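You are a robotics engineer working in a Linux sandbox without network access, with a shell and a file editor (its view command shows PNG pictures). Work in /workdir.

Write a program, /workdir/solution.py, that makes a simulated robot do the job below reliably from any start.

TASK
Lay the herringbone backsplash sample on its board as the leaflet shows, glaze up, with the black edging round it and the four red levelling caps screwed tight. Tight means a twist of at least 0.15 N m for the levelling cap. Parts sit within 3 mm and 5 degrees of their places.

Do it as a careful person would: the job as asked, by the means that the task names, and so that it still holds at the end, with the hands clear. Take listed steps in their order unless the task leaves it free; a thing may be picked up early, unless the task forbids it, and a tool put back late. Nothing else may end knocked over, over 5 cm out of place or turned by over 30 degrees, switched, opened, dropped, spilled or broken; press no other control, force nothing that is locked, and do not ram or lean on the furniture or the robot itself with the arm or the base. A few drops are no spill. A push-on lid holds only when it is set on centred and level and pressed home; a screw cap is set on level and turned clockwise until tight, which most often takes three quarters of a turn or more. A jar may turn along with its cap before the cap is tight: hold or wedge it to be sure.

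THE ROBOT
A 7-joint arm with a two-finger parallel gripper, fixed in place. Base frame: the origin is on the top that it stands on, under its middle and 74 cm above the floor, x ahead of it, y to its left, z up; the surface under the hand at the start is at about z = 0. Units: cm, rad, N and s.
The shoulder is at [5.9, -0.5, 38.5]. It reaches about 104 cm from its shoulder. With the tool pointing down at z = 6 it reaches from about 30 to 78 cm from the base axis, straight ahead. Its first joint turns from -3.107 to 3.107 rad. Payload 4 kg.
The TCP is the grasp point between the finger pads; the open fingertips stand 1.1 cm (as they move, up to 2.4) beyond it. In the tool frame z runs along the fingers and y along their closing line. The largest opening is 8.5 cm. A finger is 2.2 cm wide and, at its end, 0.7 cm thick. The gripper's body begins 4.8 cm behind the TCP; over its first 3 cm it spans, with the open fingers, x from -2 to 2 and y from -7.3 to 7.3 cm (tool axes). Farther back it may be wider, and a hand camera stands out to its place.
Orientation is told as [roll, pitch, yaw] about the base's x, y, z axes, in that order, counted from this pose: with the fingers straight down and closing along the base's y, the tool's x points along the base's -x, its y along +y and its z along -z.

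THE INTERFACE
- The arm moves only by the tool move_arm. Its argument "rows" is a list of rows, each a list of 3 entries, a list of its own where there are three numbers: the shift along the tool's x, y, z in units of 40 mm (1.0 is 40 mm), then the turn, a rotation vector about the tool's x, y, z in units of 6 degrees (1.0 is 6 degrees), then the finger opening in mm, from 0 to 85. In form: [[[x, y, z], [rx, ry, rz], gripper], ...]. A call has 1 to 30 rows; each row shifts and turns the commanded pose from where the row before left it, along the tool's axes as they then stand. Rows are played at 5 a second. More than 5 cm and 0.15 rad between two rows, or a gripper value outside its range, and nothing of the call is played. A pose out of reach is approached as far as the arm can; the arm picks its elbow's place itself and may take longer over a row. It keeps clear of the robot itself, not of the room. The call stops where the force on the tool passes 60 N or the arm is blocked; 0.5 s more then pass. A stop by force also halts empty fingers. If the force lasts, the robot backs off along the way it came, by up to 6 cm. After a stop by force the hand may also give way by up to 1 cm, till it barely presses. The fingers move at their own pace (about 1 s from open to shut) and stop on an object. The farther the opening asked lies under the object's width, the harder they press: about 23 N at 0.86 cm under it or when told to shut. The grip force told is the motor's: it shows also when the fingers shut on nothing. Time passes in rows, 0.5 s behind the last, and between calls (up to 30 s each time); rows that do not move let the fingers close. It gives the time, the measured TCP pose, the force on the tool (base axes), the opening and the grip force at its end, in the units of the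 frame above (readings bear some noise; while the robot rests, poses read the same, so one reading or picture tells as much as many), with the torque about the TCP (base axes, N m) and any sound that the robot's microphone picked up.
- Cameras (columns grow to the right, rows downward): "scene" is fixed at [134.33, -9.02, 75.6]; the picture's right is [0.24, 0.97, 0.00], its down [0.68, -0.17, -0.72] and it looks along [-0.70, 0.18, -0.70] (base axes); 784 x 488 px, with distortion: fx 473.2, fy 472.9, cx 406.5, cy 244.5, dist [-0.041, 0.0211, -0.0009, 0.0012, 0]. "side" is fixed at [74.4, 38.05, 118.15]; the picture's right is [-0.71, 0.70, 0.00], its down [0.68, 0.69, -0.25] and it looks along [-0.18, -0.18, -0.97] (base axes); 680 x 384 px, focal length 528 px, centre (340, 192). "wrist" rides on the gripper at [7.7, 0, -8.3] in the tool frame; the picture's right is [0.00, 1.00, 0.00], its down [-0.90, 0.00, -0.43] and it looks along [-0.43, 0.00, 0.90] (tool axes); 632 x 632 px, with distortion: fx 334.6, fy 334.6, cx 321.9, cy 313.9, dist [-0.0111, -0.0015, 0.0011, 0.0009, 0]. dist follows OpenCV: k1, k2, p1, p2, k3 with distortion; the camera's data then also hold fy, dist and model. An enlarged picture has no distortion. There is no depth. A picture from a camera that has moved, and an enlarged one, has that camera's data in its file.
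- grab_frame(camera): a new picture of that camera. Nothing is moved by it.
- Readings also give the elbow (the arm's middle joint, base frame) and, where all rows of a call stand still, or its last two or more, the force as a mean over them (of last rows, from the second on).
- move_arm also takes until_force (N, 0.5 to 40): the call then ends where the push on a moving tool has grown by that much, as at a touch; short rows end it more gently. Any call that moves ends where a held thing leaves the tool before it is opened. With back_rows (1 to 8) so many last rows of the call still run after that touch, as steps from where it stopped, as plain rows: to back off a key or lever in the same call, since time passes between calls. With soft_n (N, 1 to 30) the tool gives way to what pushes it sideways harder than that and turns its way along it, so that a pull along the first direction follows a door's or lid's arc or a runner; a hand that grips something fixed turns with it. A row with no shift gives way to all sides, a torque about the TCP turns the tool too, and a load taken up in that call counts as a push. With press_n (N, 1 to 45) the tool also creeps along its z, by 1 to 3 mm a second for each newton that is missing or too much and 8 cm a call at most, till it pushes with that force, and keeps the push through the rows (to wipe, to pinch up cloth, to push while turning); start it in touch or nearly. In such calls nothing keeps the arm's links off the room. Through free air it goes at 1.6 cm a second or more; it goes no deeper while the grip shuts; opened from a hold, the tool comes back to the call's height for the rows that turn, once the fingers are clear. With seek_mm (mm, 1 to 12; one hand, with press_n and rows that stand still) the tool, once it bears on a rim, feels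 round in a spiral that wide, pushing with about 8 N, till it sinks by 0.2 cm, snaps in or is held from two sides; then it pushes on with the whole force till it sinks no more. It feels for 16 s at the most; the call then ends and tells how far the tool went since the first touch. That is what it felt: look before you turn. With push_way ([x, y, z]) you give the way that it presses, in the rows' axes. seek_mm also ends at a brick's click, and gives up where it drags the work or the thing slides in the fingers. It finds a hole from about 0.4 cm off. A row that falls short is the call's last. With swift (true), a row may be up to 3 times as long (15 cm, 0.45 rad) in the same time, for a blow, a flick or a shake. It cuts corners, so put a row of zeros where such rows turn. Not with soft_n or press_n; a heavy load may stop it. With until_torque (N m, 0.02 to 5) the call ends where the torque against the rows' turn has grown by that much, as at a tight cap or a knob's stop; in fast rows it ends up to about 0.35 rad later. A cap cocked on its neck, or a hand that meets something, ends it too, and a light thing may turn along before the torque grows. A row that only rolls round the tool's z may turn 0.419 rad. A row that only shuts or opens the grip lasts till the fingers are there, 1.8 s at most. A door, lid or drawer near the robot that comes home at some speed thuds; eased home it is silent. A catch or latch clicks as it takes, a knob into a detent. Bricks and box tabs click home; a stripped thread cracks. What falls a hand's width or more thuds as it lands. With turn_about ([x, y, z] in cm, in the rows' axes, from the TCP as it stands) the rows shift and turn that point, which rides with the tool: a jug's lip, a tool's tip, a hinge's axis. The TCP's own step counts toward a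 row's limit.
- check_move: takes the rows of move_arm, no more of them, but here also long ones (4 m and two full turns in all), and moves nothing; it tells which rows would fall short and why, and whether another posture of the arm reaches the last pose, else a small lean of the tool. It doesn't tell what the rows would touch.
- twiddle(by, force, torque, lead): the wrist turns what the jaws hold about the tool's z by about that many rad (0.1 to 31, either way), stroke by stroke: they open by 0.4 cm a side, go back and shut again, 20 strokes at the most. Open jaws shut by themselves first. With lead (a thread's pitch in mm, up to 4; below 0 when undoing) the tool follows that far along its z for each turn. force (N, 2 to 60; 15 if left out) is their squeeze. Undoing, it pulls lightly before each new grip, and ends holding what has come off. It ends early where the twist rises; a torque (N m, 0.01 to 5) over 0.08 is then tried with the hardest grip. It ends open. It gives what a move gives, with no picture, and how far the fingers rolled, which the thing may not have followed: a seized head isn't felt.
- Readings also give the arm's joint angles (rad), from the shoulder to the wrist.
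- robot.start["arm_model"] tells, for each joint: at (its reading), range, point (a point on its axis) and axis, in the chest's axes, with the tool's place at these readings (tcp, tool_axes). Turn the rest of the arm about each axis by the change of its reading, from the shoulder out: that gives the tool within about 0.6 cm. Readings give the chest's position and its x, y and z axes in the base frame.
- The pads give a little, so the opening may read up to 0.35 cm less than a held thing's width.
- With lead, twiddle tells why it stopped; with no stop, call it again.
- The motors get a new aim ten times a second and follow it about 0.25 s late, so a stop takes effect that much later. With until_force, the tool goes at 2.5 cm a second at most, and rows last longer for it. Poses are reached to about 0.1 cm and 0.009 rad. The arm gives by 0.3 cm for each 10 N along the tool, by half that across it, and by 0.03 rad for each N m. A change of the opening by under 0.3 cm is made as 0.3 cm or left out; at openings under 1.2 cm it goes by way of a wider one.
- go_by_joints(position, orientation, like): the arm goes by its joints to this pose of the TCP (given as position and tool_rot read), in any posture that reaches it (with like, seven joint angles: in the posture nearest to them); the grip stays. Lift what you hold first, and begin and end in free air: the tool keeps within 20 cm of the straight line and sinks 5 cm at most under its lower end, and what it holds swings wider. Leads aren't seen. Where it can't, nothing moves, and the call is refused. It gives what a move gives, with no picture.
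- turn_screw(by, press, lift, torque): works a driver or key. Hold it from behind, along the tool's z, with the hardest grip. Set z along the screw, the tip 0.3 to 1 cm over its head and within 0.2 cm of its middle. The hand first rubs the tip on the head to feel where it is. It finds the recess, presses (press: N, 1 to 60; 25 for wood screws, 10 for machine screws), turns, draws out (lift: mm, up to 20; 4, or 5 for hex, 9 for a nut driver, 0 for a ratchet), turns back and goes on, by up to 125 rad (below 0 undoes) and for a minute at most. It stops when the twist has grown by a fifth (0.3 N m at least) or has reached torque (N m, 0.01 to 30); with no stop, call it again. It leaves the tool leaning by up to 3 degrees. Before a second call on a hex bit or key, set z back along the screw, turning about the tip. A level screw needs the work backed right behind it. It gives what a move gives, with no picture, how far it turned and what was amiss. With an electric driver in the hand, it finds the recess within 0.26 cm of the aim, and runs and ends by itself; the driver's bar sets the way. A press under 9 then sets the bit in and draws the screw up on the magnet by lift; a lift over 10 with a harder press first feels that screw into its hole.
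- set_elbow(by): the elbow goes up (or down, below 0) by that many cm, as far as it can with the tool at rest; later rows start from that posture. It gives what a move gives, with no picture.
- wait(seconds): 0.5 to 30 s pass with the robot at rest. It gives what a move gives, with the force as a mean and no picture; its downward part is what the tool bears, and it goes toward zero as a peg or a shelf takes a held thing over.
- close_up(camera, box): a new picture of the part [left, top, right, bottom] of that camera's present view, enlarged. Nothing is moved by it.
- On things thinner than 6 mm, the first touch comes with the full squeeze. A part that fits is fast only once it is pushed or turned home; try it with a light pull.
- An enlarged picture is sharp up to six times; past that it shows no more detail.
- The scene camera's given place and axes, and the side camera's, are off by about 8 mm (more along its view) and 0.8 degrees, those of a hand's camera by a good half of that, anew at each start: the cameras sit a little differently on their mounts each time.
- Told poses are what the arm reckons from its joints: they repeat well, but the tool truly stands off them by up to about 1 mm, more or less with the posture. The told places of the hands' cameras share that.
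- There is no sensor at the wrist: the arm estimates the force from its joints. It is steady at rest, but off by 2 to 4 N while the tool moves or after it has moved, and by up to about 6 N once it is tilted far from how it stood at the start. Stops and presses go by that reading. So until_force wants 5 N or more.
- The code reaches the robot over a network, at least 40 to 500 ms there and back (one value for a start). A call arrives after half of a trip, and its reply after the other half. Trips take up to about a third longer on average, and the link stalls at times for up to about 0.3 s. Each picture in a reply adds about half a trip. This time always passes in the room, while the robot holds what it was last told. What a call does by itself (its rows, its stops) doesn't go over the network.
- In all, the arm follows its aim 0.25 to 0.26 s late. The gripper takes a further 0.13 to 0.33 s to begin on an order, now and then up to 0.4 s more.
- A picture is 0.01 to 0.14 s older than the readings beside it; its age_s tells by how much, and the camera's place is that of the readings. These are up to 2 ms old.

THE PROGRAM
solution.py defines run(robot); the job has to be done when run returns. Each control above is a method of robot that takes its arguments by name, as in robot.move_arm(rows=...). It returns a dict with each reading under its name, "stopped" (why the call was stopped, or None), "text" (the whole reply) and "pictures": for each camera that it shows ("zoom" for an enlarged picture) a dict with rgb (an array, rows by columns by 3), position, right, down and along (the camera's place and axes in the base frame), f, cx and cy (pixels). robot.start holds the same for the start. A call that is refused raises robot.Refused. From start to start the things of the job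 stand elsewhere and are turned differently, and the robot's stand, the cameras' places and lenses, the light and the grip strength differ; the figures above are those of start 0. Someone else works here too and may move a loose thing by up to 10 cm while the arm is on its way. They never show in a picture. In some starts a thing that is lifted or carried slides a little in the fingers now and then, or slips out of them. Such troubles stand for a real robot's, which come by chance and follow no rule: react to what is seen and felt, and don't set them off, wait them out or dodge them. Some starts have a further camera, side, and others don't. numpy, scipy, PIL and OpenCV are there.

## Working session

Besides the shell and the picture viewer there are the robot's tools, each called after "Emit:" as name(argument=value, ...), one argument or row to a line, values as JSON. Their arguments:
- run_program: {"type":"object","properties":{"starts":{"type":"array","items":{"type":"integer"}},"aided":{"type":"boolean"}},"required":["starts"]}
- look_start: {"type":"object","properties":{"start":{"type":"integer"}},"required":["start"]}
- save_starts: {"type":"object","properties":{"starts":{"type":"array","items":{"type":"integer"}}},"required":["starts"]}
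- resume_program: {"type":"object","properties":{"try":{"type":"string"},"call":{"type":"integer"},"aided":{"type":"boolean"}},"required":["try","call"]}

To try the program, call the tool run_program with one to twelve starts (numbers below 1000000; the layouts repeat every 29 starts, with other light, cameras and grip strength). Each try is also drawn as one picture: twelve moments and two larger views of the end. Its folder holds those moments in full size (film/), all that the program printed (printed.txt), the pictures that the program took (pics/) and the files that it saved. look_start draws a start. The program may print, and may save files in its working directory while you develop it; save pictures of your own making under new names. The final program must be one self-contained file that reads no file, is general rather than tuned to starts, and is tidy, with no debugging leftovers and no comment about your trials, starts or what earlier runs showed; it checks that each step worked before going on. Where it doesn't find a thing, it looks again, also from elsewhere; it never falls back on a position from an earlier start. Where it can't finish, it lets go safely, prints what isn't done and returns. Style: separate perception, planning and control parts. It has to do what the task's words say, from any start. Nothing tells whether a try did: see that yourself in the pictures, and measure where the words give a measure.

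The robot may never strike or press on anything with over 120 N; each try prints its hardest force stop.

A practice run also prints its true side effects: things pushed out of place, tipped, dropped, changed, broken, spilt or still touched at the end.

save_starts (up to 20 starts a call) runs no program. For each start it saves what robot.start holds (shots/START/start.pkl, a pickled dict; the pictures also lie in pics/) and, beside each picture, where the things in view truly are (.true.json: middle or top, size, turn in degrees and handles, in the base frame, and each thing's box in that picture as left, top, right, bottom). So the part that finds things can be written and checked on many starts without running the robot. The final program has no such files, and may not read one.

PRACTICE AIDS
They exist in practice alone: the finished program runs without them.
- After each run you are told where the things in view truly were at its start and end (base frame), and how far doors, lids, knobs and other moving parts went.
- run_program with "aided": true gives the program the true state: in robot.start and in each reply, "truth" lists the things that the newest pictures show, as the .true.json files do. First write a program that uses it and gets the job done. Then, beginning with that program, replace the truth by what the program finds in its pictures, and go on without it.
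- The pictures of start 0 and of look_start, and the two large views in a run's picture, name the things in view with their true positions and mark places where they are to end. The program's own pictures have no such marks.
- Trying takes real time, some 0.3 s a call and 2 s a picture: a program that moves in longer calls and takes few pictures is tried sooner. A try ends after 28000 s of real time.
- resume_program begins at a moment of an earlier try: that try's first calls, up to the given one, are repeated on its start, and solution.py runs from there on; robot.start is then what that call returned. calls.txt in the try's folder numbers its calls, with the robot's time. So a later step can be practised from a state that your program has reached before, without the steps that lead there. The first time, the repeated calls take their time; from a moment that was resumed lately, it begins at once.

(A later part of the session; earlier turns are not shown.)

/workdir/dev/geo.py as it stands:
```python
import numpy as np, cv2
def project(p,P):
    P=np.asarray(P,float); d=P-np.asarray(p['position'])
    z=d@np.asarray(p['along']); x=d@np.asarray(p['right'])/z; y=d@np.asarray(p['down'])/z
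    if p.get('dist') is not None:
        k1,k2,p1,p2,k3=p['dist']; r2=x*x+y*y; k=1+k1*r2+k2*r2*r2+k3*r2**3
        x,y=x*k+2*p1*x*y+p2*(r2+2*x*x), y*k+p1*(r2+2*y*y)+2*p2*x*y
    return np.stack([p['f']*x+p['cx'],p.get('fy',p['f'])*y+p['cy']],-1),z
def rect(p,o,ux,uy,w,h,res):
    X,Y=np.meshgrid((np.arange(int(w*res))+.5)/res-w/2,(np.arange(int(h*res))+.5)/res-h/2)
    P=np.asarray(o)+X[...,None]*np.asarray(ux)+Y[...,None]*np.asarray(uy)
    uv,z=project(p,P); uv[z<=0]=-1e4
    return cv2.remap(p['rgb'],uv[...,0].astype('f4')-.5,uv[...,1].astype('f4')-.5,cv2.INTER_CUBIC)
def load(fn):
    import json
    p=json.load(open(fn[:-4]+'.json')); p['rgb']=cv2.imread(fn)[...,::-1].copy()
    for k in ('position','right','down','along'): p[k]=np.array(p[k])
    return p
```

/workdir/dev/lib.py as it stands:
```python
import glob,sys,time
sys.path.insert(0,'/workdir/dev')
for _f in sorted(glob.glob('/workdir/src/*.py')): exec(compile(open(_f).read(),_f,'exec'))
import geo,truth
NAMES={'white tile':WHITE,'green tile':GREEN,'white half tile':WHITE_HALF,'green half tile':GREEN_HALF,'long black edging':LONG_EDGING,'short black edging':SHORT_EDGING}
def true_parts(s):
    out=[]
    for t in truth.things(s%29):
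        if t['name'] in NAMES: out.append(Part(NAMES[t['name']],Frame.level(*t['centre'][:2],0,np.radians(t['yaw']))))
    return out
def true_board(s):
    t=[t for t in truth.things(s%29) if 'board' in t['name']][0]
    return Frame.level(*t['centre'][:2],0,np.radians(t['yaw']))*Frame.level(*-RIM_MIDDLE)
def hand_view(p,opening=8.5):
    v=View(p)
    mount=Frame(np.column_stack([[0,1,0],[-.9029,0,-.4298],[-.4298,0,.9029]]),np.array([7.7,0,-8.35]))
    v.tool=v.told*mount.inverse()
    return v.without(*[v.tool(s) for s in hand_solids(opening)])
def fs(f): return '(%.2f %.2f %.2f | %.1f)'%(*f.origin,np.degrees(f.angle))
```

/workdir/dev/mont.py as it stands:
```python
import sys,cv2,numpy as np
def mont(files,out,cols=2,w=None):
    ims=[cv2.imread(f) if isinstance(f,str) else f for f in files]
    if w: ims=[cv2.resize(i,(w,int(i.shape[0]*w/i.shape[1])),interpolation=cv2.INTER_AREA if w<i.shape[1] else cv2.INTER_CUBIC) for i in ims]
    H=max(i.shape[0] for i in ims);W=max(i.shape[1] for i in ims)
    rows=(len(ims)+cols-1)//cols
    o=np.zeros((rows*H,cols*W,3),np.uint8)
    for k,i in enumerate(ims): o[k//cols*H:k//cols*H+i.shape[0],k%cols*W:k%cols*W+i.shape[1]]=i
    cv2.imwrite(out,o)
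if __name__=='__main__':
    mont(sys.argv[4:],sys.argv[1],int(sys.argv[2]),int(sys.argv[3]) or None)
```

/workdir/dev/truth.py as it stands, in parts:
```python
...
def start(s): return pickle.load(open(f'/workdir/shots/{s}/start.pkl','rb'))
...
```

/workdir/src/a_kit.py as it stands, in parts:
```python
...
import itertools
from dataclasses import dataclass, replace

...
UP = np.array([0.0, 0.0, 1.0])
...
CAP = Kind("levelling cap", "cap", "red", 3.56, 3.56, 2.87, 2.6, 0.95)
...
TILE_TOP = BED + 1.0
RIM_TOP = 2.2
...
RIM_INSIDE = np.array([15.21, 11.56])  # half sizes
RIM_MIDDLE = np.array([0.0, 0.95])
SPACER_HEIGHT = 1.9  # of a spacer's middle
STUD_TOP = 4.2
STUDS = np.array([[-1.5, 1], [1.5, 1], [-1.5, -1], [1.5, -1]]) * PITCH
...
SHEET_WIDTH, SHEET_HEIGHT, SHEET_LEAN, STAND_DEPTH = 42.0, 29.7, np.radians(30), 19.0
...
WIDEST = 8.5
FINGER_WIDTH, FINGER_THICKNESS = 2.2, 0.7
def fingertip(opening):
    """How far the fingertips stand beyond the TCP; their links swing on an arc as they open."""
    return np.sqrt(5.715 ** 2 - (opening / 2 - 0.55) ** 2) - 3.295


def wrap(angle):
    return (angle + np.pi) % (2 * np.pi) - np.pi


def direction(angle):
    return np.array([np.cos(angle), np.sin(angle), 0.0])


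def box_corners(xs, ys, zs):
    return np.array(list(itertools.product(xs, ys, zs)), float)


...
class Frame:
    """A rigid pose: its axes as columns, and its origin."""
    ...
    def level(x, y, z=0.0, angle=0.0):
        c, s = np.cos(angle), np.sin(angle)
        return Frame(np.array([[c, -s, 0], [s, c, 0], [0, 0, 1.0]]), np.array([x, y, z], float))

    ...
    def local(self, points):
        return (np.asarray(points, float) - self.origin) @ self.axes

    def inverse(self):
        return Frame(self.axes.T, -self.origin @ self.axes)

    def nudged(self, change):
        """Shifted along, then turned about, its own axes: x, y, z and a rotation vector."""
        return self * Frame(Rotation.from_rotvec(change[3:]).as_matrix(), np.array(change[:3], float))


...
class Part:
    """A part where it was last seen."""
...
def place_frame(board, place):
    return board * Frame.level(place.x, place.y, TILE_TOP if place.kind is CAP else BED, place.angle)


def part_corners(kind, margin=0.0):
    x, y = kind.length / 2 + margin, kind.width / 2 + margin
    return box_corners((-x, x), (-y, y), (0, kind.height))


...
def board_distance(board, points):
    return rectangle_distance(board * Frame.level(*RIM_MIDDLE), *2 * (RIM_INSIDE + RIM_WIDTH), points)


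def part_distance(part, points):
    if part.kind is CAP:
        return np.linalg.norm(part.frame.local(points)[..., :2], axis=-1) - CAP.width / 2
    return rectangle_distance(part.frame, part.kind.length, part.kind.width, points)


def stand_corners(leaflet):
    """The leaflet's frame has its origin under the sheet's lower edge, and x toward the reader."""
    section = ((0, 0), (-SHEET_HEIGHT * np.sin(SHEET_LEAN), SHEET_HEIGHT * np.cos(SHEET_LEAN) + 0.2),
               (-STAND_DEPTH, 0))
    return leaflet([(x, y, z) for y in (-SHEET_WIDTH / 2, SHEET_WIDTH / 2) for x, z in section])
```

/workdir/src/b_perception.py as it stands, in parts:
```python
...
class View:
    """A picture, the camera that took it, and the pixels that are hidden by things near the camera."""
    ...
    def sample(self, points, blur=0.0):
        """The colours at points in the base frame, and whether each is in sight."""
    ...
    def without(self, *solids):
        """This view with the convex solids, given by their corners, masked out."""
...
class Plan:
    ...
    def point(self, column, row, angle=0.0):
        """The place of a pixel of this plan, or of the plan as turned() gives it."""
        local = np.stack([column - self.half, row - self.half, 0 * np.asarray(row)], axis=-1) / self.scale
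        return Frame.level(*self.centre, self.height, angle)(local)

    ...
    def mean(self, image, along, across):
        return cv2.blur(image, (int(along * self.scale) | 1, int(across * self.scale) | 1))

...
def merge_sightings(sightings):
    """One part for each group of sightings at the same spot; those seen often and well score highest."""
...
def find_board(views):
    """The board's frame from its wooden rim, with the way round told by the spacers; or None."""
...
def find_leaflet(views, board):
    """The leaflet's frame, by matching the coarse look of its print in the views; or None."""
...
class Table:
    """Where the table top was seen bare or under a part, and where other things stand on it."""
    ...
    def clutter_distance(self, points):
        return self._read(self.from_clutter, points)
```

```bash
cd /workdir/runs/011_start0; grep -v '^[0-9]* go_b' log.txt | cut -c1-260; ls pics/*.png; python3 ../../dev/mont.py ../../dev/m1.png 5 380 $(ls pics/0*_wrist.png | tail -n +2) $(ls pics/0*_scene.png | tail -n +2)
```

```text
1 move 1.5 [49.1, -22.46, 41.99] [0.0, -0.002, 0.0] F [0.3, 0.4, -1.4] Mz -0.06 w 8.51 0.1 
   like [-1.14  0.04  0.    1.8  -0.    1.11  0.  ] got [-1.03  0.03  0.11  1.8  -0.01  1.11  0.01]
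OK -65 38 42 0.2
   like [-0.61  0.14  0.    1.79 -0.    0.71  0.01] got [-0.61  0.14  0.    1.79 -0.    0.72 -0.  ]
OK -35 50 42 0.5
   like [-0.09  0.04  0.    1.8  -0.    1.11  0.  ] got [-0.18  0.04 -0.09  1.79  0.01  1.11  0.  ]
OK -5 38 42 0.2
   like [ 0.34  0.14  0.    1.79 -0.    0.71  0.01] got [ 0.32  0.14 -0.03  1.79  0.    0.72  0.  ]
OK 20 50 42 0.5
   like [ 0.78  0.04  0.    1.8  -0.    1.11  0.01] got [ 0.67  0.04 -0.12  1.8   0.    1.1  -0.  ]
OK 45 38 42 0.2
   like [ 1.04  0.14  0.    1.79 -0.    0.71  0.01] got [ 0.96  0.14 -0.1   1.78  0.02  0.72 -0.01]
OK 60 50 42 0.5
   like [ 1.3   0.04  0.    1.8  -0.    1.11  0.01] got [ 1.15  0.04 -0.16  1.8   0.01  1.1  -0.  ]
OK 75 38 42 0.2
   like [ 1.39  0.04  0.    1.8  -0.    1.11  0.01] got [ 1.19  0.04 -0.21  1.8   0.01  1.1  -0.01]
OK 80 38 42 0.2
   like [ 1.39  0.23  0.    1.72 -0.    0.76  0.01] got [ 1.36  0.23 -0.04  1.71  0.01  0.76 -0.01]
OK 80 52 40 0.44
   like [1.39 0.5  0.   1.73 0.   0.91 0.  ] got [ 1.36  0.5  -0.05  1.74  0.03  0.9  -0.02]
OK 80 45 25 0
   like [1.39 0.82 0.   1.12 0.   1.2  0.  ] got [ 1.39  0.82 -0.02  1.12  0.01  1.2  -0.  ]
OK 80 60 25 0
   like [ 1.5   0.04  0.    1.8  -0.    1.11  0.01] got [ 1.36  0.04 -0.15  1.8   0.01  1.1  -0.01]
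OK 86 38 42 0.2
REFUSED 86 52 40 0.44 it found no way there; nothing moved
   like [1.5  0.5  0.   1.73 0.   0.91 0.  ] got [ 1.5   0.5  -0.    1.73  0.    0.9   0.  ]
OK 86 45 25 0
   like [1.5  0.82 0.   1.12 0.   1.2  0.  ] got [ 1.49  0.82 -0.01  1.12  0.    1.2   0.  ]
OK 86 60 25 0
REFUSED 92 38 42 0.2 it found no way there; nothing moved
REFUSED 92 52 40 0.44 it found no way there; nothing moved
   like [1.6  0.5  0.   1.73 0.   0.91 0.  ] got [ 1.61  0.5   0.01  1.74 -0.01  0.9   0.01]
OK 92 45 25 0
   like [1.6  0.82 0.   1.12 0.   1.2  0.  ] got [ 1.6   0.82  0.    1.12 -0.    1.2   0.  ]
OK 92 60 25 0
REFUSED 100 38 42 0.2 it found no way there; nothing moved
REFUSED 100 52 40 0.44 it found no way there; nothing moved
REFUSED 100 45 25 0 it found no way there; nothing moved
   like [1.74 0.82 0.   1.12 0.   1.2  0.  ] got [ 1.73  0.82 -0.02  1.12  0.01  1.2  -0.01]
OK 100 60 25 0
   like [1.22 0.44 0.   1.66 0.   1.05 0.  ] got [ 1.2   0.44 -0.03  1.66  0.02  1.05 -0.01]
OK 70 45 30 0
every row is in reach
29 move 62.1 [-1.72, 44.38, 20.13] [0.002, 0.007, -1.398] F [-0.8, 0.4, -0.7] Mz -0.02 w 8.51 0.0 
[1.609, 0.592, -0.195, 1.791, 0.161, 0.77, -0.143] time: 62.1
position: [-1.72, 44.38, 20.13]
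tool_rot: [0.002, 0.007, -1.398]
contact_force: [-0.8, 0.4, -0.7]
moment: [-0.05, 0.05, -0.02]
gripper_width: 8.51
gripper_force: 0.0
joint angles: [1.609, 0.592, -0.195, 1.791, 0.161, 0.77, -0.143]
elbow: [5.69, 23.39, 73.52]
joints allow a turn about the tool's z of: [0.524, -4.014]
chest position: [-0.02, 0.0, 38.48]
chest axes: [[1.0, 0.0, 0.0], [0.0, 1.0, 0.0], [0.0, 0.0, 1.0]]
pics/000_scene.png
pics/000_side.png
pics/000_wrist.png
pics/004_wrist.png
pics/006_wrist.png
pics/009_wrist.png
pics/011_wrist.png
pics/014_wrist.png
pics/016_wrist.png
pics/019_wrist.png
pics/020_scene.png
pics/041_scene.png
pics/046_scene.png
```

View /workdir/dev/m1.png

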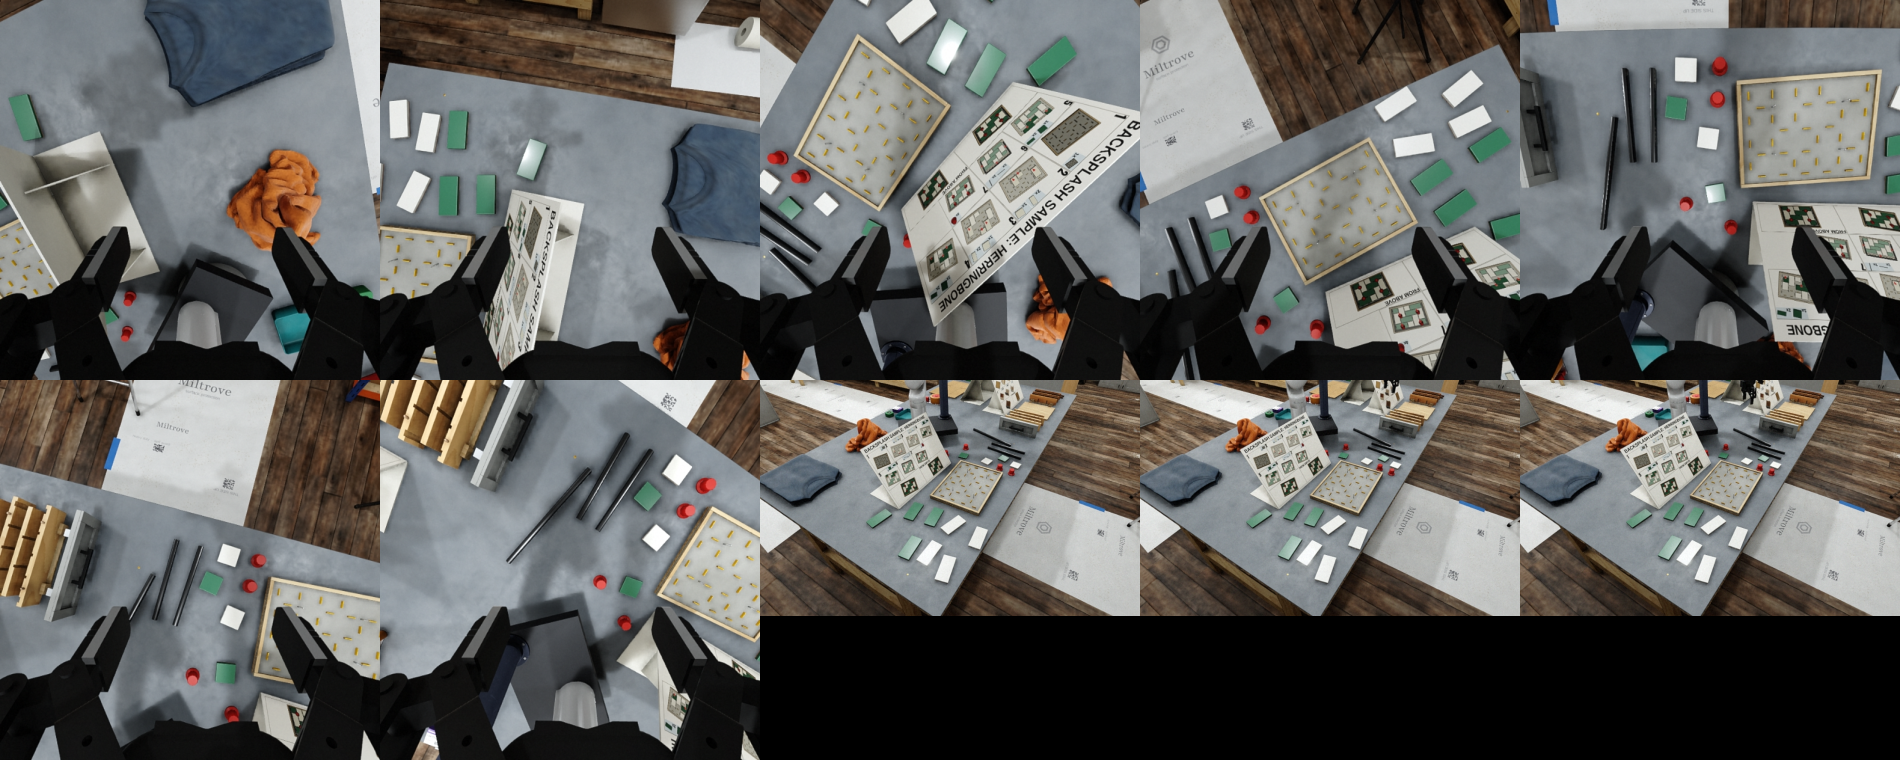

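```bash
cd /workdir/dev
cat > t3.py <<'EOF'
from lib import *
np.set_printoptions(precision=3,suppress=True,linewidth=200)
R0=np.diag([-1.,1,-1])
for s in (0,5,13,20):
    st=truth.start(s); m=st['arm_model']; C=np.array(st['chest position'])
    P=np.array(m['point'])+C; A=np.array(m['axis']); T=np.array(m['tcp'])+C
    if s==0: print(np.array(m['range']).T, m.keys(), st.keys()); print(np.c_[P,A])
    print(s,C,P[1],(P[3]-P[1])@A[2],(P[5]-P[3])@A[4],(T-P[5])@A[6])
M=[]
for s in range(29):
    st=truth.start(s); v=View(st['pictures']['wrist']); t=Frame(Rotation.from_euler('xyz',st['tool_rot']).as_matrix()@R0,np.array(st['position']))
    m=t.inverse()*v.told; M.append(np.r_[m.origin,m.axes[:,2],v.focal[0],st['chest position'],v.rgb.shape[:2]])
M=np.array(M); print(M.mean(0),M.std(0),M.min(0),M.max(0),sep='\n')
import mont
ims=[]
for s in (0,2,5,8,13,20):
    v=View(truth.start(s)['pictures']['side']); x,y=np.meshgrid(np.arange(-30,30,.2),np.arange(30,-30,-.2))
    v2=View(truth.start(s)['pictures']['scene'])
    ims.append(v2.sample(np.stack([x,y,0*x+0],-1))[0].astype(np.uint8)[...,::-1])
v=[hand_view(geo.load(f'../runs/011_start0/pics/{n}_wrist.png')) for n in ('004','014','019')]
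for w in v: ims.append(w.sample(np.stack([x,y,0*x+0],-1))[0].astype(np.uint8)[...,::-1])
ims=[i.copy() for i in ims]
for i in ims:
    for k in range(0,300,50): cv2.line(i,(k,0),(k,300),(0,255,255),1); cv2.line(i,(0,k),(300,k),(0,255,255),1)
mont.mont(ims,'m1.png',5)
EOF
python3 t3.py
```

```text
[[-3.054 -2.199 -3.054  0.035 -3.054 -2.042 -3.054]
 [ 3.054  2.199  3.054  2.531  3.054  2.042  3.054]] dict_keys(['at', 'range', 'point', 'axis', 'slides', 'tcp', 'tool_axes']) dict_keys(['stopped', 'text', 'time', 'position', 'tool_rot', 'contact_force', 'moment', 'gripper_width', 'gripper_force', 'joint angles', 'elbow', 'chest position', 'chest axes', 'pictures', 'arm_model'])
[[  5.98    0.     25.65    0.      0.      1.   ]
 [  5.89   -0.53   38.48    0.167   0.986   0.   ]
 [ 15.98   -2.89   56.8    -0.485   0.082  -0.871]
 [ 26.53   -4.11   74.98    0.557   0.797  -0.234]
 [ 41.58  -16.16   67.02   -0.705   0.602   0.374]
 [ 49.06  -22.53   63.06    0.65    0.76    0.   ]
 [ 49.08  -22.51   46.31   -0.001   0.      1.   ]]
0 [-0.02  0.   38.48] [ 5.89 -0.53 38.48] -42.080619999999996 -31.440452999999994 -30.950020999999996
5 [-0.01  0.   38.48] [ 6.48 -0.21 38.48] -42.074517 -31.438961000000003 -30.950052000000003
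13 [ 0.   -0.   38.48] [ 5.9  -0.53 38.48] -42.08041000000001 -31.429022 -30.950048000000002
20 [ 0.    0.01 38.48] [ 6.44 -0.3  38.48] -42.084608 -31.43478300000001 -30.950000999999997
[  7.696  -0.015  -8.388  -0.43    0.      0.903 334.6    -0.002   0.003  38.477 632.    632.   ]
[0.057 0.075 0.026 0.001 0.001 0.    0.    0.008 0.01  0.005 0.    0.   ]
[  7.6    -0.122  -8.44   -0.432  -0.002   0.902 334.6    -0.02   -0.01   38.46  632.    632.   ]
[  7.8     0.12   -8.32   -0.429   0.002   0.903 334.6     0.01    0.02   38.48  632.    632.   ]
```

View /workdir/dev/m1.png

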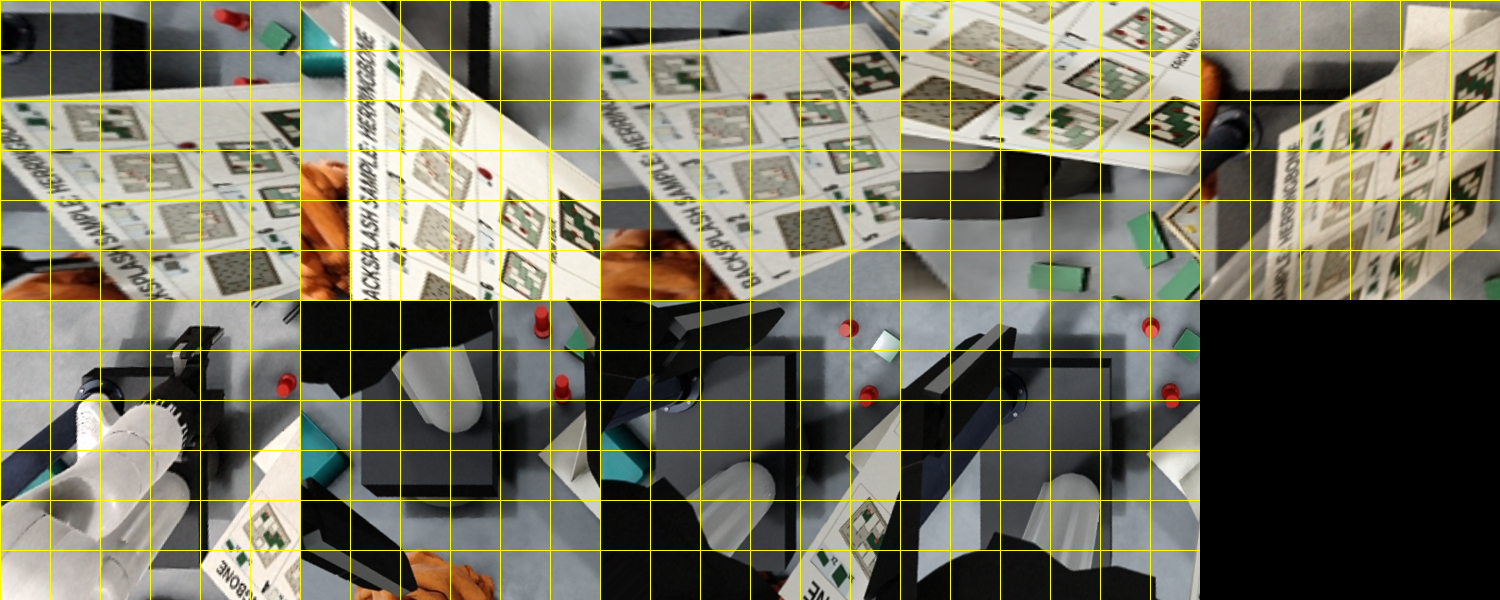

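```bash
cd /workdir; cat > src/c_planning.py <<'EOF'
# ======================================================================================================
# Planning
# ======================================================================================================

FINGERS_DOWN = np.diag([1.0, -1.0, -1.0])
CLEARANCE = 1.2  # kept between the arm and tall things
CLUTTER_HEIGHT = 13.0
SLIDING_OPENING = 1.6
RELEASE_HEIGHT = TILE_TOP + 0.08  # of the fingertips over the board: just above the tiles next door
GENTLE_PITCHES = (0.0, 0.1, -0.1)
STEEP_PITCHES = (0.0, 0.1, -0.1, 0.25, -0.25, 0.4, -0.4, 0.55, 0.7, 0.82)


def hand_axes(angles):
    """Tool axes for heading, pitch and roll. The camera is toward the heading; pitch points the fingers that way."""
    return Rotation.from_euler("ZYX", np.asarray(angles) * [1, -1, 1]).as_matrix() @ FINGERS_DOWN


def hand_pose(point, heading, pitch=0.0, roll=0.0):
    return Frame(hand_axes((heading, pitch, roll)), np.array(point, float))


def coordinates(pose):
    """x, y, z, heading, pitch and roll, with the heading counted so that it stays within the wrist's range."""
    heading, pitch, roll = Rotation.from_matrix(pose.axes @ FINGERS_DOWN).as_euler("ZYX")
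    outward = np.arctan2(pose.origin[1], pose.origin[0])
    return np.array([*pose.origin, outward + wrap(heading - outward), -pitch, roll])


def between(start, end, stride, turn):
    """Coordinates on the straight way between two others, no more than a stride and a turn apart."""
    change = end - start
    count = max(np.linalg.norm(change[:3]) / stride, np.linalg.norm(change[3:]) / turn, 1)
    return np.linspace(start, end, int(np.ceil(count)) + 1)


def raised(pose, by):
    return Frame(pose.axes, pose.origin + by * UP)


def finger_points(opening, behind=(0.0,)):
    """Points on the fingers' inner and outer faces in the tool's frame, that far behind their tips."""
    sides = np.outer((-1, 1), (opening / 2, opening / 2 + FINGER_THICKNESS)).ravel()
    return box_corners(np.linspace(-1, 1, 5) * FINGER_WIDTH / 2, sides, fingertip(opening) - np.array(behind))


def lowest_finger(pose, opening):
    return pose(finger_points(opening))[:, 2].min()


def hand_balls(opening):
    """Balls (x, y, z, radius) in the tool's frame that wrap the hand and the wrist."""
    half, tip = opening / 2, fingertip(opening)
    balls = [(0, 0, -9, 4.2), (0, 0, -13.5, 4.5), (0, 0, -18, 4.8), (0, 0, -22.5, 4.8), (0, 0, -27, 5.0),
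             (-3.8, 0, -10, 2.0), (4.5, 0, -10, 2.5)]
    for side in (-1, 1):
        balls += [(0, side * (half + 0.3), tip - 1.0, 1.2), (0, side * (half + 0.6), tip - 3.0, 1.3),
                  (0, side * (half + 1.2), tip - 5.0, 1.9), (0, side * (3.9 + half / 3), -6.5, 2.2),
                  (7.7, side * 0.9, -9.2, 2.5), (6.0, side * 2.6, -15.5, 2.6)]
    return np.array(balls)


def prism_distance(one, other):
    """The distance from a solid, given the signed distances from its section and from its extent."""
    return np.hypot(np.maximum(one, 0), np.maximum(other, 0)) + np.minimum(np.maximum(one, other), 0)


def leaflet_distance(leaflet, points):
    """The distance from the sheet, from the foot that it stands on and from the strut between them."""
    x, y, z = np.moveaxis(leaflet.local(points), -1, 0)
    out, up = x * np.cos(SHEET_LEAN) + z * np.sin(SHEET_LEAN), z * np.cos(SHEET_LEAN) - x * np.sin(SHEET_LEAN)
    sheet = prism_distance(np.abs(out) - 0.3, up - SHEET_HEIGHT - 0.2)
    foot = prism_distance(np.abs(x + STAND_DEPTH / 2) - STAND_DEPTH / 2, z - 0.3)
    strut = np.maximum.reduce([out, up - SHEET_HEIGHT, -x - STAND_DEPTH])
    return np.minimum(prism_distance(np.minimum(sheet, foot), np.abs(y) - SHEET_WIDTH / 2),
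                      prism_distance(strut, np.abs(y) - 12))


class Linkage:
    """The arm as upper arm, forearm and hand, with the elbow up."""

    def __init__(self, start):
        model = start["arm_model"]
        chest = Frame(np.array(start["chest axes"], float).T, np.array(start["chest position"], float))
        points, axes = chest([*model["point"], model["tcp"]]), np.array(model["axis"]) @ chest.axes.T
        self.shoulder = np.array([*points[0, :2], points[1, 2]])
        self.upper, self.fore, self.hand = (abs((points[i + 2] - points[i]) @ axes[i + 1]) for i in (1, 3, 5))
        self.most_bend = model["range"][3][1] - 0.08

    def solve(self, origins, fingers):
        """Azimuth, the upper arm's lean, the elbow's bend, and where the elbow and the wrist are."""
        wrist = origins - self.hand * fingers
        reach = wrist - self.shoulder
        span, azimuth = np.linalg.norm(reach, axis=1), np.arctan2(reach[:, 1], reach[:, 0])
        bend = np.arccos(np.clip((span ** 2 - self.upper ** 2 - self.fore ** 2) / (2 * self.upper * self.fore), -1, 1))
        lean = np.arccos(reach[:, 2] / span) - np.arctan2(self.fore * np.sin(bend),
                                                          self.upper + self.fore * np.cos(bend))
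        upward = np.column_stack([np.sin(lean) * np.cos(azimuth), np.sin(lean) * np.sin(azimuth), np.cos(lean)])
        return azimuth, lean, bend, self.shoulder + self.upper * upward, wrist

    def posture(self, pose):
        """Joint angles near to those for a pose that is upright or leans along its heading."""
        azimuth, lean, bend, _, _ = (value[0] for value in self.solve(pose.origin[None], pose.axes[None, :, 2]))
        fingers = np.arctan2(pose.axes[:, 2] @ direction(azimuth), pose.axes[2, 2]) % (2 * np.pi)
        turn = wrap(coordinates(pose)[3] - azimuth)
        return [float(angle) for angle in (azimuth, lean, 0, bend, 0, fingers - lean - bend, turn)]

    def links(self, rows, fingers):
        """Whether each row of coordinates is in easy reach, and points along the arm for it."""
        azimuth, _, bend, elbow, wrist = self.solve(rows[:, :3], fingers)
        wrist_bend = np.arccos(np.clip(((wrist - elbow) * fingers).sum(axis=1) / self.fore, -1, 1))
        easy = ((bend > 0.33) & (bend < self.most_bend) & (wrist_bend < 1.9)
                & (np.abs(rows[:, 3] - azimuth) < 2.45) & (np.abs(azimuth) < 1.8))
        points = [elbow + share * (wrist - elbow) for share in np.linspace(0, 1, 8)]
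        points += [elbow + share * (self.shoulder - elbow) for share in np.linspace(0.1, 0.6, 6)]
        return easy, np.stack(points, axis=1)


@dataclass
class Scene:
    """What is known of the work: `laid` holds the part that lies in each finished place."""
    board: Frame
    leaflet: Frame
    table: Table = None
    loose: list = field(default_factory=list)
    laid: dict = field(default_factory=dict)

    def low_distance(self, points, but=None):
        """The distance from the board, its studs and the parts."""
        z = points[..., 2]
        gaps = [prism_distance(board_distance(self.board, points), z - RIM_TOP)]
        studs = np.linalg.norm(self.board.local(points)[..., None, :2] - STUDS, axis=-1).min(axis=-1)
        gaps.append(prism_distance(studs - STUD_RADIUS, z - STUD_TOP))
        gaps += [prism_distance(part_distance(part, points), z - part.frame.origin[2] - part.kind.height)
                 for part in (*self.loose, *self.laid.values()) if part is not but]
        return np.min(gaps, axis=0)

    def travel_height(self):
        """How high the underside of a carried part has to be."""
        tops = [part.frame.origin[2] + part.kind.height for part in (*self.loose, *self.laid.values())]
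        return max([STUD_TOP, *tops]) + 0.9


@dataclass
class Move:
    """A part is to be carried to `goal`, or, with `track` for the fingers that press on it, slid there."""
    part: Part
    hold: Frame  # the tool in the part's frame
    opening: float
    goal: Frame
    cost: float
    place: Place = None
    track: list = None

    @property
    def first_pose(self):
        return self.part.frame * self.hold


def holds(kind, pitches):
    """(cost, the tool in the part's frame) for the ways of gripping a part across its width."""
    offsets = (0,) if kind is CAP else (0, -0.7, 0.7) if kind.length == kind.width else (0, -1, 1, -2.1, 2.1)
    leans = [(pitch, 0.0) for pitch in pitches]
    if kind.shape == "edging":
        leans += [(0.0, roll) for roll in (-0.08, 0.08, -0.16, 0.16)]
    for turn, offset, (pitch, roll) in itertools.product(kind.turns, offsets, leans):
        pose = hand_pose(direction(turn) * (offset + np.sin(pitch) * FINGER_WIDTH / 2), turn, pitch, roll)
        pose = pose.nudged([0, 0, -fingertip(kind.grip_width), 0, 0, 0])
        height = kind.grip_height - min(abs(pitch), 0.1) * 1.2
        yield 1.5 * abs(offset) + 40 * abs(pitch) + 60 * abs(roll), raised(
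            pose, height - lowest_finger(pose, kind.grip_width))


def pressing_pose(point, heading, pitch, opening):
    """The tool with the lowest edge of its fingertips on a point."""
    edge = [-np.sign(pitch) * FINGER_WIDTH / 2, 0, fingertip(opening)]
    return hand_pose(point - hand_axes((heading, pitch, 0)) @ edge, heading, pitch)


def release_pose(scene, move, hold):
    """Where the tool lets go of a part that it holds in that way."""
    pose = move.goal * hold
    if move.place is None or move.part.kind is CAP:
        return pose
    return raised(pose, max(RELEASE_HEIGHT - lowest_finger(pose, move.part.kind.grip_width), 0))


def away_from_studs(place):
    """The direction, in the board's frame, that takes a part off the studs beside its place."""
    frame, push = Frame.level(place.x, place.y, 0, place.angle), np.zeros(3)
    half = np.array([place.kind.length, place.kind.width, 0]) / 2
    for stud in frame.local(np.column_stack([STUDS, np.zeros(4)])):
        gap = np.clip(stud, -half, half) - stud
        if 0 < np.linalg.norm(gap) < 0.6:
            push += frame.axes @ gap / np.linalg.norm(gap)
    return np.clip(push, -1, 1)


def away_from_rim(place):
    """The direction, in the board's frame, from the rim's square edge toward the spacers' slopes."""
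    corners = Frame.level(place.x - RIM_MIDDLE[0], place.y - RIM_MIDDLE[1], 0, place.angle)(part_corners(place.kind))
    near = np.abs(corners[:, :2]) > RIM_INSIDE - 0.2
    return np.array([*-np.sign((np.sign(corners[:, :2]) * near).sum(axis=0)), 0])


class Planner:
    """Chooses grips, ways and viewpoints that the arm can reach without touching anything."""

    def __init__(self, linkage, scene):
        self.linkage, self.scene = linkage, scene

    def clearance(self, rows, opening, load=None):
        """How far the arm and a held (kind, frame in the tool's) stay from tall things; -9 out of reach."""
        rows = np.atleast_2d(rows)
        axes, balls = hand_axes(rows[:, 3:]), hand_balls(opening)
        if load:
            kind, frame = load
            stretch, radius = (kind.length - kind.width) / 2, 0.6 * kind.width
            middles = frame([(x, 0, kind.height / 2) for x in np.linspace(-stretch, stretch, 15)])
            balls = np.vstack([balls, np.column_stack([middles, np.full(15, radius)])])
        easy, links = self.linkage.links(rows, axes[:, :, 2])
        centres = rows[:, None, :3] + np.einsum("nij,bj->nbi", axes, balls[:, :3])
        gaps = [leaflet_distance(self.scene.leaflet, centres) - balls[:, 3],
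                leaflet_distance(self.scene.leaflet, links) - 5.5,
                np.linalg.norm(centres[..., :2] - self.linkage.shoulder[:2], axis=-1) - 7.5 - balls[:, 3]]
        if self.scene.table:
            gaps.append(prism_distance(self.scene.table.clutter_distance(centres), centres[..., 2] - CLUTTER_HEIGHT)
                        - balls[:, 3] + CLEARANCE)
        return np.where(easy, np.concatenate(gaps, axis=1).min(axis=1), -9.0)

    def strain(self, poses, opening, lift=6.0):
        """What it costs to work at each pose and to rise from it; infinite where that can't be done."""
        rows = np.array([coordinates(pose) for pose in poses])
        gap = np.minimum(self.clearance(rows, opening), self.clearance(rows + [0, 0, lift, 0, 0, 0], opening))
        twist = np.abs(rows[:, 3] - np.arctan2(rows[:, 1], rows[:, 0]))
        return np.where(gap >= CLEARANCE, twist + 6 * np.maximum(twist - 1.7, 0) + np.maximum(4 - gap, 0), np.inf)

    def finger_room(self, pose, part):
        """The room beside the fingers as they hold the part; none if the hand's body meets something low."""
        body = hand_balls(part.kind.grip_width)
        body = body[body[:, 2] < -4]
        centres = pose(body[:, :3])
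        if (np.minimum(self.scene.low_distance(centres, part), centres[:, 2]) - body[:, 3]).min() < 0.2:
            return 0.0
        for room in (1.4, 1.0, 0.7, 0.5):
            fingers = np.vstack([finger_points(part.kind.grip_width + 2 * out, (0, 0.8, 1.6, 2.4, 3.2))
                                 for out in (0, room / 2, room)])
            if self.scene.low_distance(pose(fingers), part).min() > 0:
                return room
        return 0.0

    def grips(self, part, pitches):
        """(cost, hold, opening) for the grips that suit the part where it lies, the best first."""
        costs, ways = zip(*holds(part.kind, pitches))
        costs = costs + self.strain([part.frame * hold for hold in ways], part.kind.grip_width + 1.4)
        for index in np.argsort(costs)[:np.isfinite(costs).sum()]:
            room = self.finger_room(part.frame * ways[index], part)
            if room:
                yield costs[index] + 3 * (1.4 - room), ways[index], part.kind.grip_width + room

    def laying(self, part, place):
        """The best move that takes the part straight to its place, or None."""
        scene, moves = self.scene, []
        bias = 0.04 * away_from_studs(place) + 0.06 * away_from_rim(place)
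        target = place_frame(scene.board * Frame.level(*bias), place)
        studs = scene.board(np.column_stack([STUDS, np.zeros(4)]))
        for cost, hold, opening in itertools.islice(self.grips(part, GENTLE_PITCHES[:1 if part.kind is CAP else 3]), 24):
            options = [Move(part, hold, opening, target * Frame.level(0, 0, 0, turn), cost, place)
                       for turn in part.kind.turns]
            poses = [release_pose(scene, move, hold) for move in options]
            for move, pose, strain in zip(options, poses, self.strain(poses, WIDEST if part.kind is CAP else opening)):
                fingers = pose(finger_points(part.kind.grip_width + 0.4))
                if np.isfinite(strain) and np.linalg.norm((fingers[:, None] - studs)[..., :2], axis=-1).min() > 0.85:
                    moves.append(replace(move, cost=cost + strain))
        return min(moves, key=lambda move: move.cost, default=None)

    def is_handy(self, part, frame):
        """Whether the part could be gripped from straight above, with reach to spare, if it lay there."""
        if not 27 < np.linalg.norm((frame.origin - self.linkage.shoulder)[:2]) < 70.5:
            return False
        poses = [frame * hold for cost, hold in holds(part.kind, (0.0,)) if cost == 0]
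        strains = self.strain(poses, WIDEST)
        return any(strain < 4 and self.finger_room(pose, part) >= 1.0 for pose, strain in zip(poses, strains))

    def obstacles(self, part, margin):
        """A lookup of what lies at points round the part: one bit for each loose part, the top bit for the rest."""
        scene, scale, half = self.scene, 4, 200
        steps = np.arange(-half, half + 1) / scale
        points = np.stack([*np.meshgrid(steps, steps), np.zeros((len(steps),) * 2)], axis=-1) + part.frame.origin * [1, 1, 0]
        fixed = np.minimum.reduce([board_distance(scene.board, points), leaflet_distance(scene.leaflet, points) - 0.7,
                                   scene.table.room(points)])
        bits = (fixed < margin).astype(np.int64) << 62
        for index, other in enumerate(scene.loose[:62]):
            if other is not part:
                bits |= (part_distance(other, points) < margin).astype(np.int64) << index

        def lookup(places):
            """For x, y and angle of the part along the last axis, the bits of all that it would touch."""
            x, y = np.meshgrid(np.linspace(-0.5, 0.5, int(part.kind.length / 1.3) + 2) * part.kind.length,
                               np.linspace(-0.5, 0.5, 4) * part.kind.width)
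            spots = (places[..., :1] + 1j * places[..., 1:2] - complex(*part.frame.origin[:2])
                     + (x + 1j * y).ravel() * np.exp(1j * places[..., 2:])) * scale
            rows, columns = (np.clip(np.rint(v).astype(int) + half, 0, 2 * half) for v in (spots.imag, spots.real))
            return np.bitwise_or.reduce(bits[rows, columns], axis=-1)
        return lookup

    def places_round(self, part, radius, spacing, turns):
        """x, y and angle for the part at places within easy reach, and what it costs to bring it there."""
        steps = np.arange(-radius, radius + 0.1, spacing)
        change = box_corners(steps, steps, turns)
        places = change + [*part.frame.origin[:2], part.frame.angle]
        span = np.linalg.norm(places[:, :2] - self.linkage.shoulder[:2], axis=1)
        cost = np.hypot(change[:, 0], change[:, 1]) + 8 * np.abs(change[:, 2])
        order = [i for i in np.argsort(cost) if 27 < span[i] < 70.5]
        return places[order], cost[order]

    def slides(self, part):
        """(move, the parts in its way) for straight slides that make a tile handy, those least hindered first."""
        ends, costs = self.places_round(part, 33, 1.5, np.radians([0, -15, 15, -30, 30, -50, 50, -70, 70]))
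        start, lookup = np.array([*part.frame.origin[:2], part.frame.angle]), self.obstacles(part, 0.4)
        met = self.obstacles(part, 1.5)(ends)
        for share in np.linspace(0.06, 1, 16):
            met |= lookup(start + share * (ends - start))
        costs = costs + [np.inf if bits >> 62 else 100 * bin(bits).count("1") for bits in met]
        for index in np.argsort(costs)[:min(np.isfinite(costs).sum(), 300)]:
            blockers = [other for bit, other in enumerate(self.scene.loose[:62]) if met[index] >> bit & 1]
            unhindered = Planner(self.linkage, replace(self.scene, loose=[p for p in self.scene.loose if p not in blockers]))
            goal = Frame.level(*ends[index, :2], 0, ends[index, 2])
            track = unhindered.is_handy(part, goal) and unhindered.track(part, goal)
            if track:
                hold = part.frame.inverse() * track[0]
                yield Move(part, hold, SLIDING_OPENING, goal, 20 + costs[index], track=track), blockers

    def track(self, part, goal):
        """Poses for fingers that press on a tile's middle and take it to the goal, or None."""
        turn, top = wrap(goal.angle - part.frame.angle), UP * part.kind.height
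        outward = np.arctan2(part.frame.origin[1], part.frame.origin[0] - self.linkage.shoulder[0])
        shares, tracks = np.linspace(0, 1, 13), []
        for heading in outward + np.array([0, -0.25, 0.25, -0.5, 0.5, -0.8, 0.8, -1.3, 1.3, -1.8, 1.8]):
            ends = ((part.frame(top), heading), (goal(top), heading + turn))
            pitches = [np.array(STEEP_PITCHES[3:])[np.isfinite(self.strain(
                [pressing_pose(*end, pitch, SLIDING_OPENING) for pitch in STEEP_PITCHES[3:]], SLIDING_OPENING))] for end in ends]
            pairs = sorted((pair for pair in itertools.product(*pitches) if pair[0] * pair[1] > 0),
                           key=lambda pair: abs(pair[0]) + 2 * abs(pair[0] - pair[1]))
            for first, last in pairs[:4]:
                poses = [pressing_pose(ends[0][0] + s * (ends[1][0] - ends[0][0]), heading + s * turn,
                                       first + s * (last - first), SLIDING_OPENING) for s in shares]
                strain = self.strain(poses, SLIDING_OPENING).max()
                if np.isfinite(strain) and all(self.body_is_clear(pose, part) for pose in poses):
                    return poses
        return None

    def body_is_clear(self, pose, part):
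        body = hand_balls(SLIDING_OPENING)
        body = body[body[:, 2] < -2]
        return (self.scene.low_distance(pose(body[:, :3]), part) - body[:, 3]).min() > 0.2

    def shifting(self, part, keep_clear=None):
        """A move that sets the part down on a free spot where it is handy, or None."""
        grips = list(itertools.islice(self.grips(part, STEEP_PITCHES), 4))
        if not grips:
            return None
        spots, costs = self.places_round(part, 42, 2.0, np.radians(np.arange(-90, 91, 30)))
        free = self.obstacles(part, 2.0)(spots) == 0
        for spot, cost in zip(spots[free], costs[free]):
            goal = Frame.level(*spot[:2], 0, spot[2])
            if keep_clear is not None and part_distance(Part(part.kind, goal), keep_clear).min() < 7:
                continue
            strains = self.strain([goal * hold for _, hold, _ in grips], WIDEST)
            for (effort, hold, opening), strain in zip(grips, strains):
                if np.isfinite(strain) and self.finger_room(goal * hold, part) >= 1.0 and self.is_handy(part, goal):
                    return Move(part, hold, opening, goal, 50 + effort + cost)
        return None

    def fetching(self, part, depth=2):
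        """A move that brings a part nearer to being handy: of that part, or of one in its way; or None."""
        slide, blockers = next(self.slides(part), (None, ())) if part.kind.shape == "tile" else (None, ())
        if slide and not blockers:
            return slide
        move = self.shifting(part)
        if move or not depth:
            return move
        way = np.linspace(part.frame.origin, slide.goal.origin, 12) if slide else part.frame.origin[None]
        beside = [p for p in self.scene.loose
                  if p is not part and part_distance(p, part.frame(part_corners(part.kind))).min() < 3]
        for other in sorted(blockers or beside, key=lambda p: np.linalg.norm(p.frame.origin)):
            move = self.shifting(other, way) or self.fetching(other, depth - 1)
            if move:
                return replace(move, cost=move.cost + 100)
        return None

    def next_move(self, place, parts):
        """The next thing to do so that one of these parts comes to the place, or None."""
        for plan in (lambda part: self.laying(part, place), self.fetching):
            moves = [move for move in map(plan, parts) if move]
            if moves:
                return min(moves, key=lambda move: move.cost)
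        return None

    def viewpoint(self, point, distance, near, mount):
        """A pose, as like `near` as may be, from which the wrist camera sees the point above the fingers."""
        heading, pitch = coordinates(near)[3:5]
        options = box_corners((0, -0.5, 0.5, -1, 1, -1.6, 1.6, -2.4, 2.4), (0, 0.2, -0.2, 0.45, -0.45, 0.7),
                              (1, 1.4, 2))
        poses, costs = [], []
        for (turn, lean, stretch), rise in itertools.product(options, (0.14, 0.4)):
            pose = hand_pose(np.zeros(3), heading + turn, np.clip(pitch + lean, -0.45, 0.85))
            sight = mount(distance * stretch * np.array([0, -np.sin(rise), np.cos(rise)]))
            poses.append(Frame(pose.axes, point - pose(sight)))
            costs.append(6 * abs(turn) + 8 * abs(lean) + 8 * (stretch - 1) + 4 * rise)
        costs = costs + self.strain(poses, WIDEST, 0)
        for index in np.argsort(costs)[:np.isfinite(costs).sum()]:
            line = np.linspace(poses[index](mount.origin), point, 30)[:-3]
            if (lowest_finger(poses[index], 0) > self.scene.travel_height()
                    and leaflet_distance(self.scene.leaflet, line).min() > 2):
                return poses[index]
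        return None

    def route(self, start, goal, opening, load=None):
        """Poses to pass on a free way to the goal, as low and as short as may be; or None."""
        first, last = coordinates(start), coordinates(goal)
        needed = min(CLEARANCE, *self.clearance([first, last], opening, load)) - 0.05

        def is_free(*stops):
            rows = np.vstack([between(a, b, 1.5, 0.1) for a, b in zip(stops, stops[1:])])
            return self.clearance(rows, opening, load).min() >= needed

        if is_free(first, last):
            return [goal]
        random = np.random.default_rng(0)
        vias = first + random.choice([0, 0.25, 0.5, 0.75, 1], (500, 6))[:, [0, 0, 0, 3, 3, 3]] * (last - first)
        vias[:, :2] += random.normal(size=(500, 2)) * random.choice([3, 8, 16], (500, 1))
        vias[:, 2] = max(first[2], last[2]) + random.choice([0, 0, 0, 9, 28], 500)
        vias[:, 3] += random.choice([0, 0, 1], 500) * random.normal(size=500)
        vias = vias[self.clearance(vias, opening, load) >= CLEARANCE]

        def length(a, b):
            return np.linalg.norm((a - b) * [1, 1, 3 if load else 1, 8, 15, 15], axis=-1)

        outward = [via for via in sorted(vias, key=lambda v: length(first, v)) if is_free(first, via)]
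        inward = [via for via in sorted(vias, key=lambda v: length(v, last)) if is_free(via, last)]
        pairs = sorted(itertools.product(outward, inward),
                       key=lambda p: length(first, p[0]) + length(*p) + length(p[1], last))
        for pair in pairs[:600]:
            if is_free(*pair):
                return [hand_pose(via[:3], *via[3:]) for via in pair] + [goal]
        return None
EOF
sed -i 's/^from dataclasses import dataclass, replace/from dataclasses import dataclass, field, replace/; s/^STUD_TOP = 4.2/STUD_TOP, STUD_RADIUS = 4.2, 0.25/' src/a_kit.py
cat > dev/t4.py <<'EOF'
from lib import *
import mont
fs_=sorted(glob.glob('/workdir/runs/011_start0/pics/0*_wrist.png'))[1:]
views=[hand_view(geo.load(f)) for f in fs_]
e=np.load('x0.npy'); print(e)
for v in views: v.camera=v.told.nudged(e[:6])
b=find_board(views); l=find_leaflet(views,b); print(fs(b),fs(l))
views=[v.without(stand_corners(l)) for v in views]
sight=[p for f in FINDERS.values() for v in views for p in f(v)]
T=true_parts(0); P=merge_sightings(sight)
for p in P:
    q=min(T,key=lambda q:np.linalg.norm(q.frame.origin-p.frame.origin))
    print('  ',p.kind.name,fs(p.frame),'%.2f'%p.score,'' if p.kind is CAP else (q.kind is p.kind,float(np.linalg.norm(q.frame.origin-p.frame.origin).round(2))))
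t=Table(views,b,P)
im=np.dstack([(t.inset>0)*200,(t.from_clutter==0)*255,(leaflet_distance(l,t.plan.points)<0)*255]).astype(np.uint8)[::-1]
mont.mont([im],'m1.png',1,600)
EOF
cd dev; python3 t4.py
```

```text
[-3.55163464e-01 -9.05469363e-02  8.38795270e-03 -4.94790151e-03
 -8.27326258e-03 -1.25714875e-03  5.36204294e+01  1.76573885e+01
  2.42688266e+00  1.89028680e+00  5.39018824e+00]
(53.63 17.67 0.00 | 139.1) (46.63 -2.83 0.00 | 43.2)
   long edging (10.28 44.39 -0.00 | 31.9) 1.80 (True, 0.09)
   short edging (25.42 49.69 -0.00 | 44.8) 2.70 (True, 0.09)
   short edging (29.29 45.79 -0.00 | 41.8) 2.65 (True, 0.58)
   short edging (41.97 28.89 -0.00 | 49.2) 0.95 (False, 7.55)
   white tile (86.84 -7.76 0.00 | 136.0) 2.00 (True, 0.14)
   white tile (75.72 4.10 0.00 | 119.5) 3.00 (True, 0.1)
   white tile (94.70 -3.17 0.00 | 149.7) 2.00 (True, 0.13)
   white tile (84.58 12.15 0.00 | 143.6) 1.00 (True, 0.06)
   long edging (17.91 -55.94 -0.00 | 46.7) 0.75 (False, 55.14)
   white half tile (35.40 32.63 0.00 | 126.7) 4.00 (True, 0.03)
   white half tile (42.76 46.89 0.00 | 131.9) 4.00 (True, 0.1)
   green half tile (35.15 42.92 -0.00 | 126.1) 2.58 (True, 0.05)
   levelling cap (43.36 37.32 -0.00 | 0.0) 4.00 
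   levelling cap (23.06 11.67 -0.00 | 0.0) 3.70 
   levelling cap (48.69 41.88 -0.00 | 0.0) 4.97 
   levelling cap (19.18 24.88 -0.00 | 0.0) 3.00 
   short edging (7.61 11.75 0.00 | 89.8) 0.80 (False, 21.48)
   green tile (64.68 -26.47 -0.00 | 124.9) 1.67 (True, 0.15)
   green tile (64.13 -11.53 -0.00 | 145.2) 1.56 (True, 0.23)
   green tile (69.33 -3.16 -0.00 | 144.1) 2.28 (True, 0.08)
   white half tile (-5.23 21.30 -0.00 | -0.8) 0.83 (False, 27.76)
   green tile (82.76 -14.73 -0.00 | 142.8) 1.39 (True, 0.1)
   short edging (-0.59 -7.89 0.00 | 1.5) 0.60 (False, 40.1)
   green half tile (26.68 21.20 -0.00 | 54.6) 2.17 (True, 0.23)
   short edging (-3.45 80.96 -0.00 | 45.1) 0.56 (False, 39.15)
```

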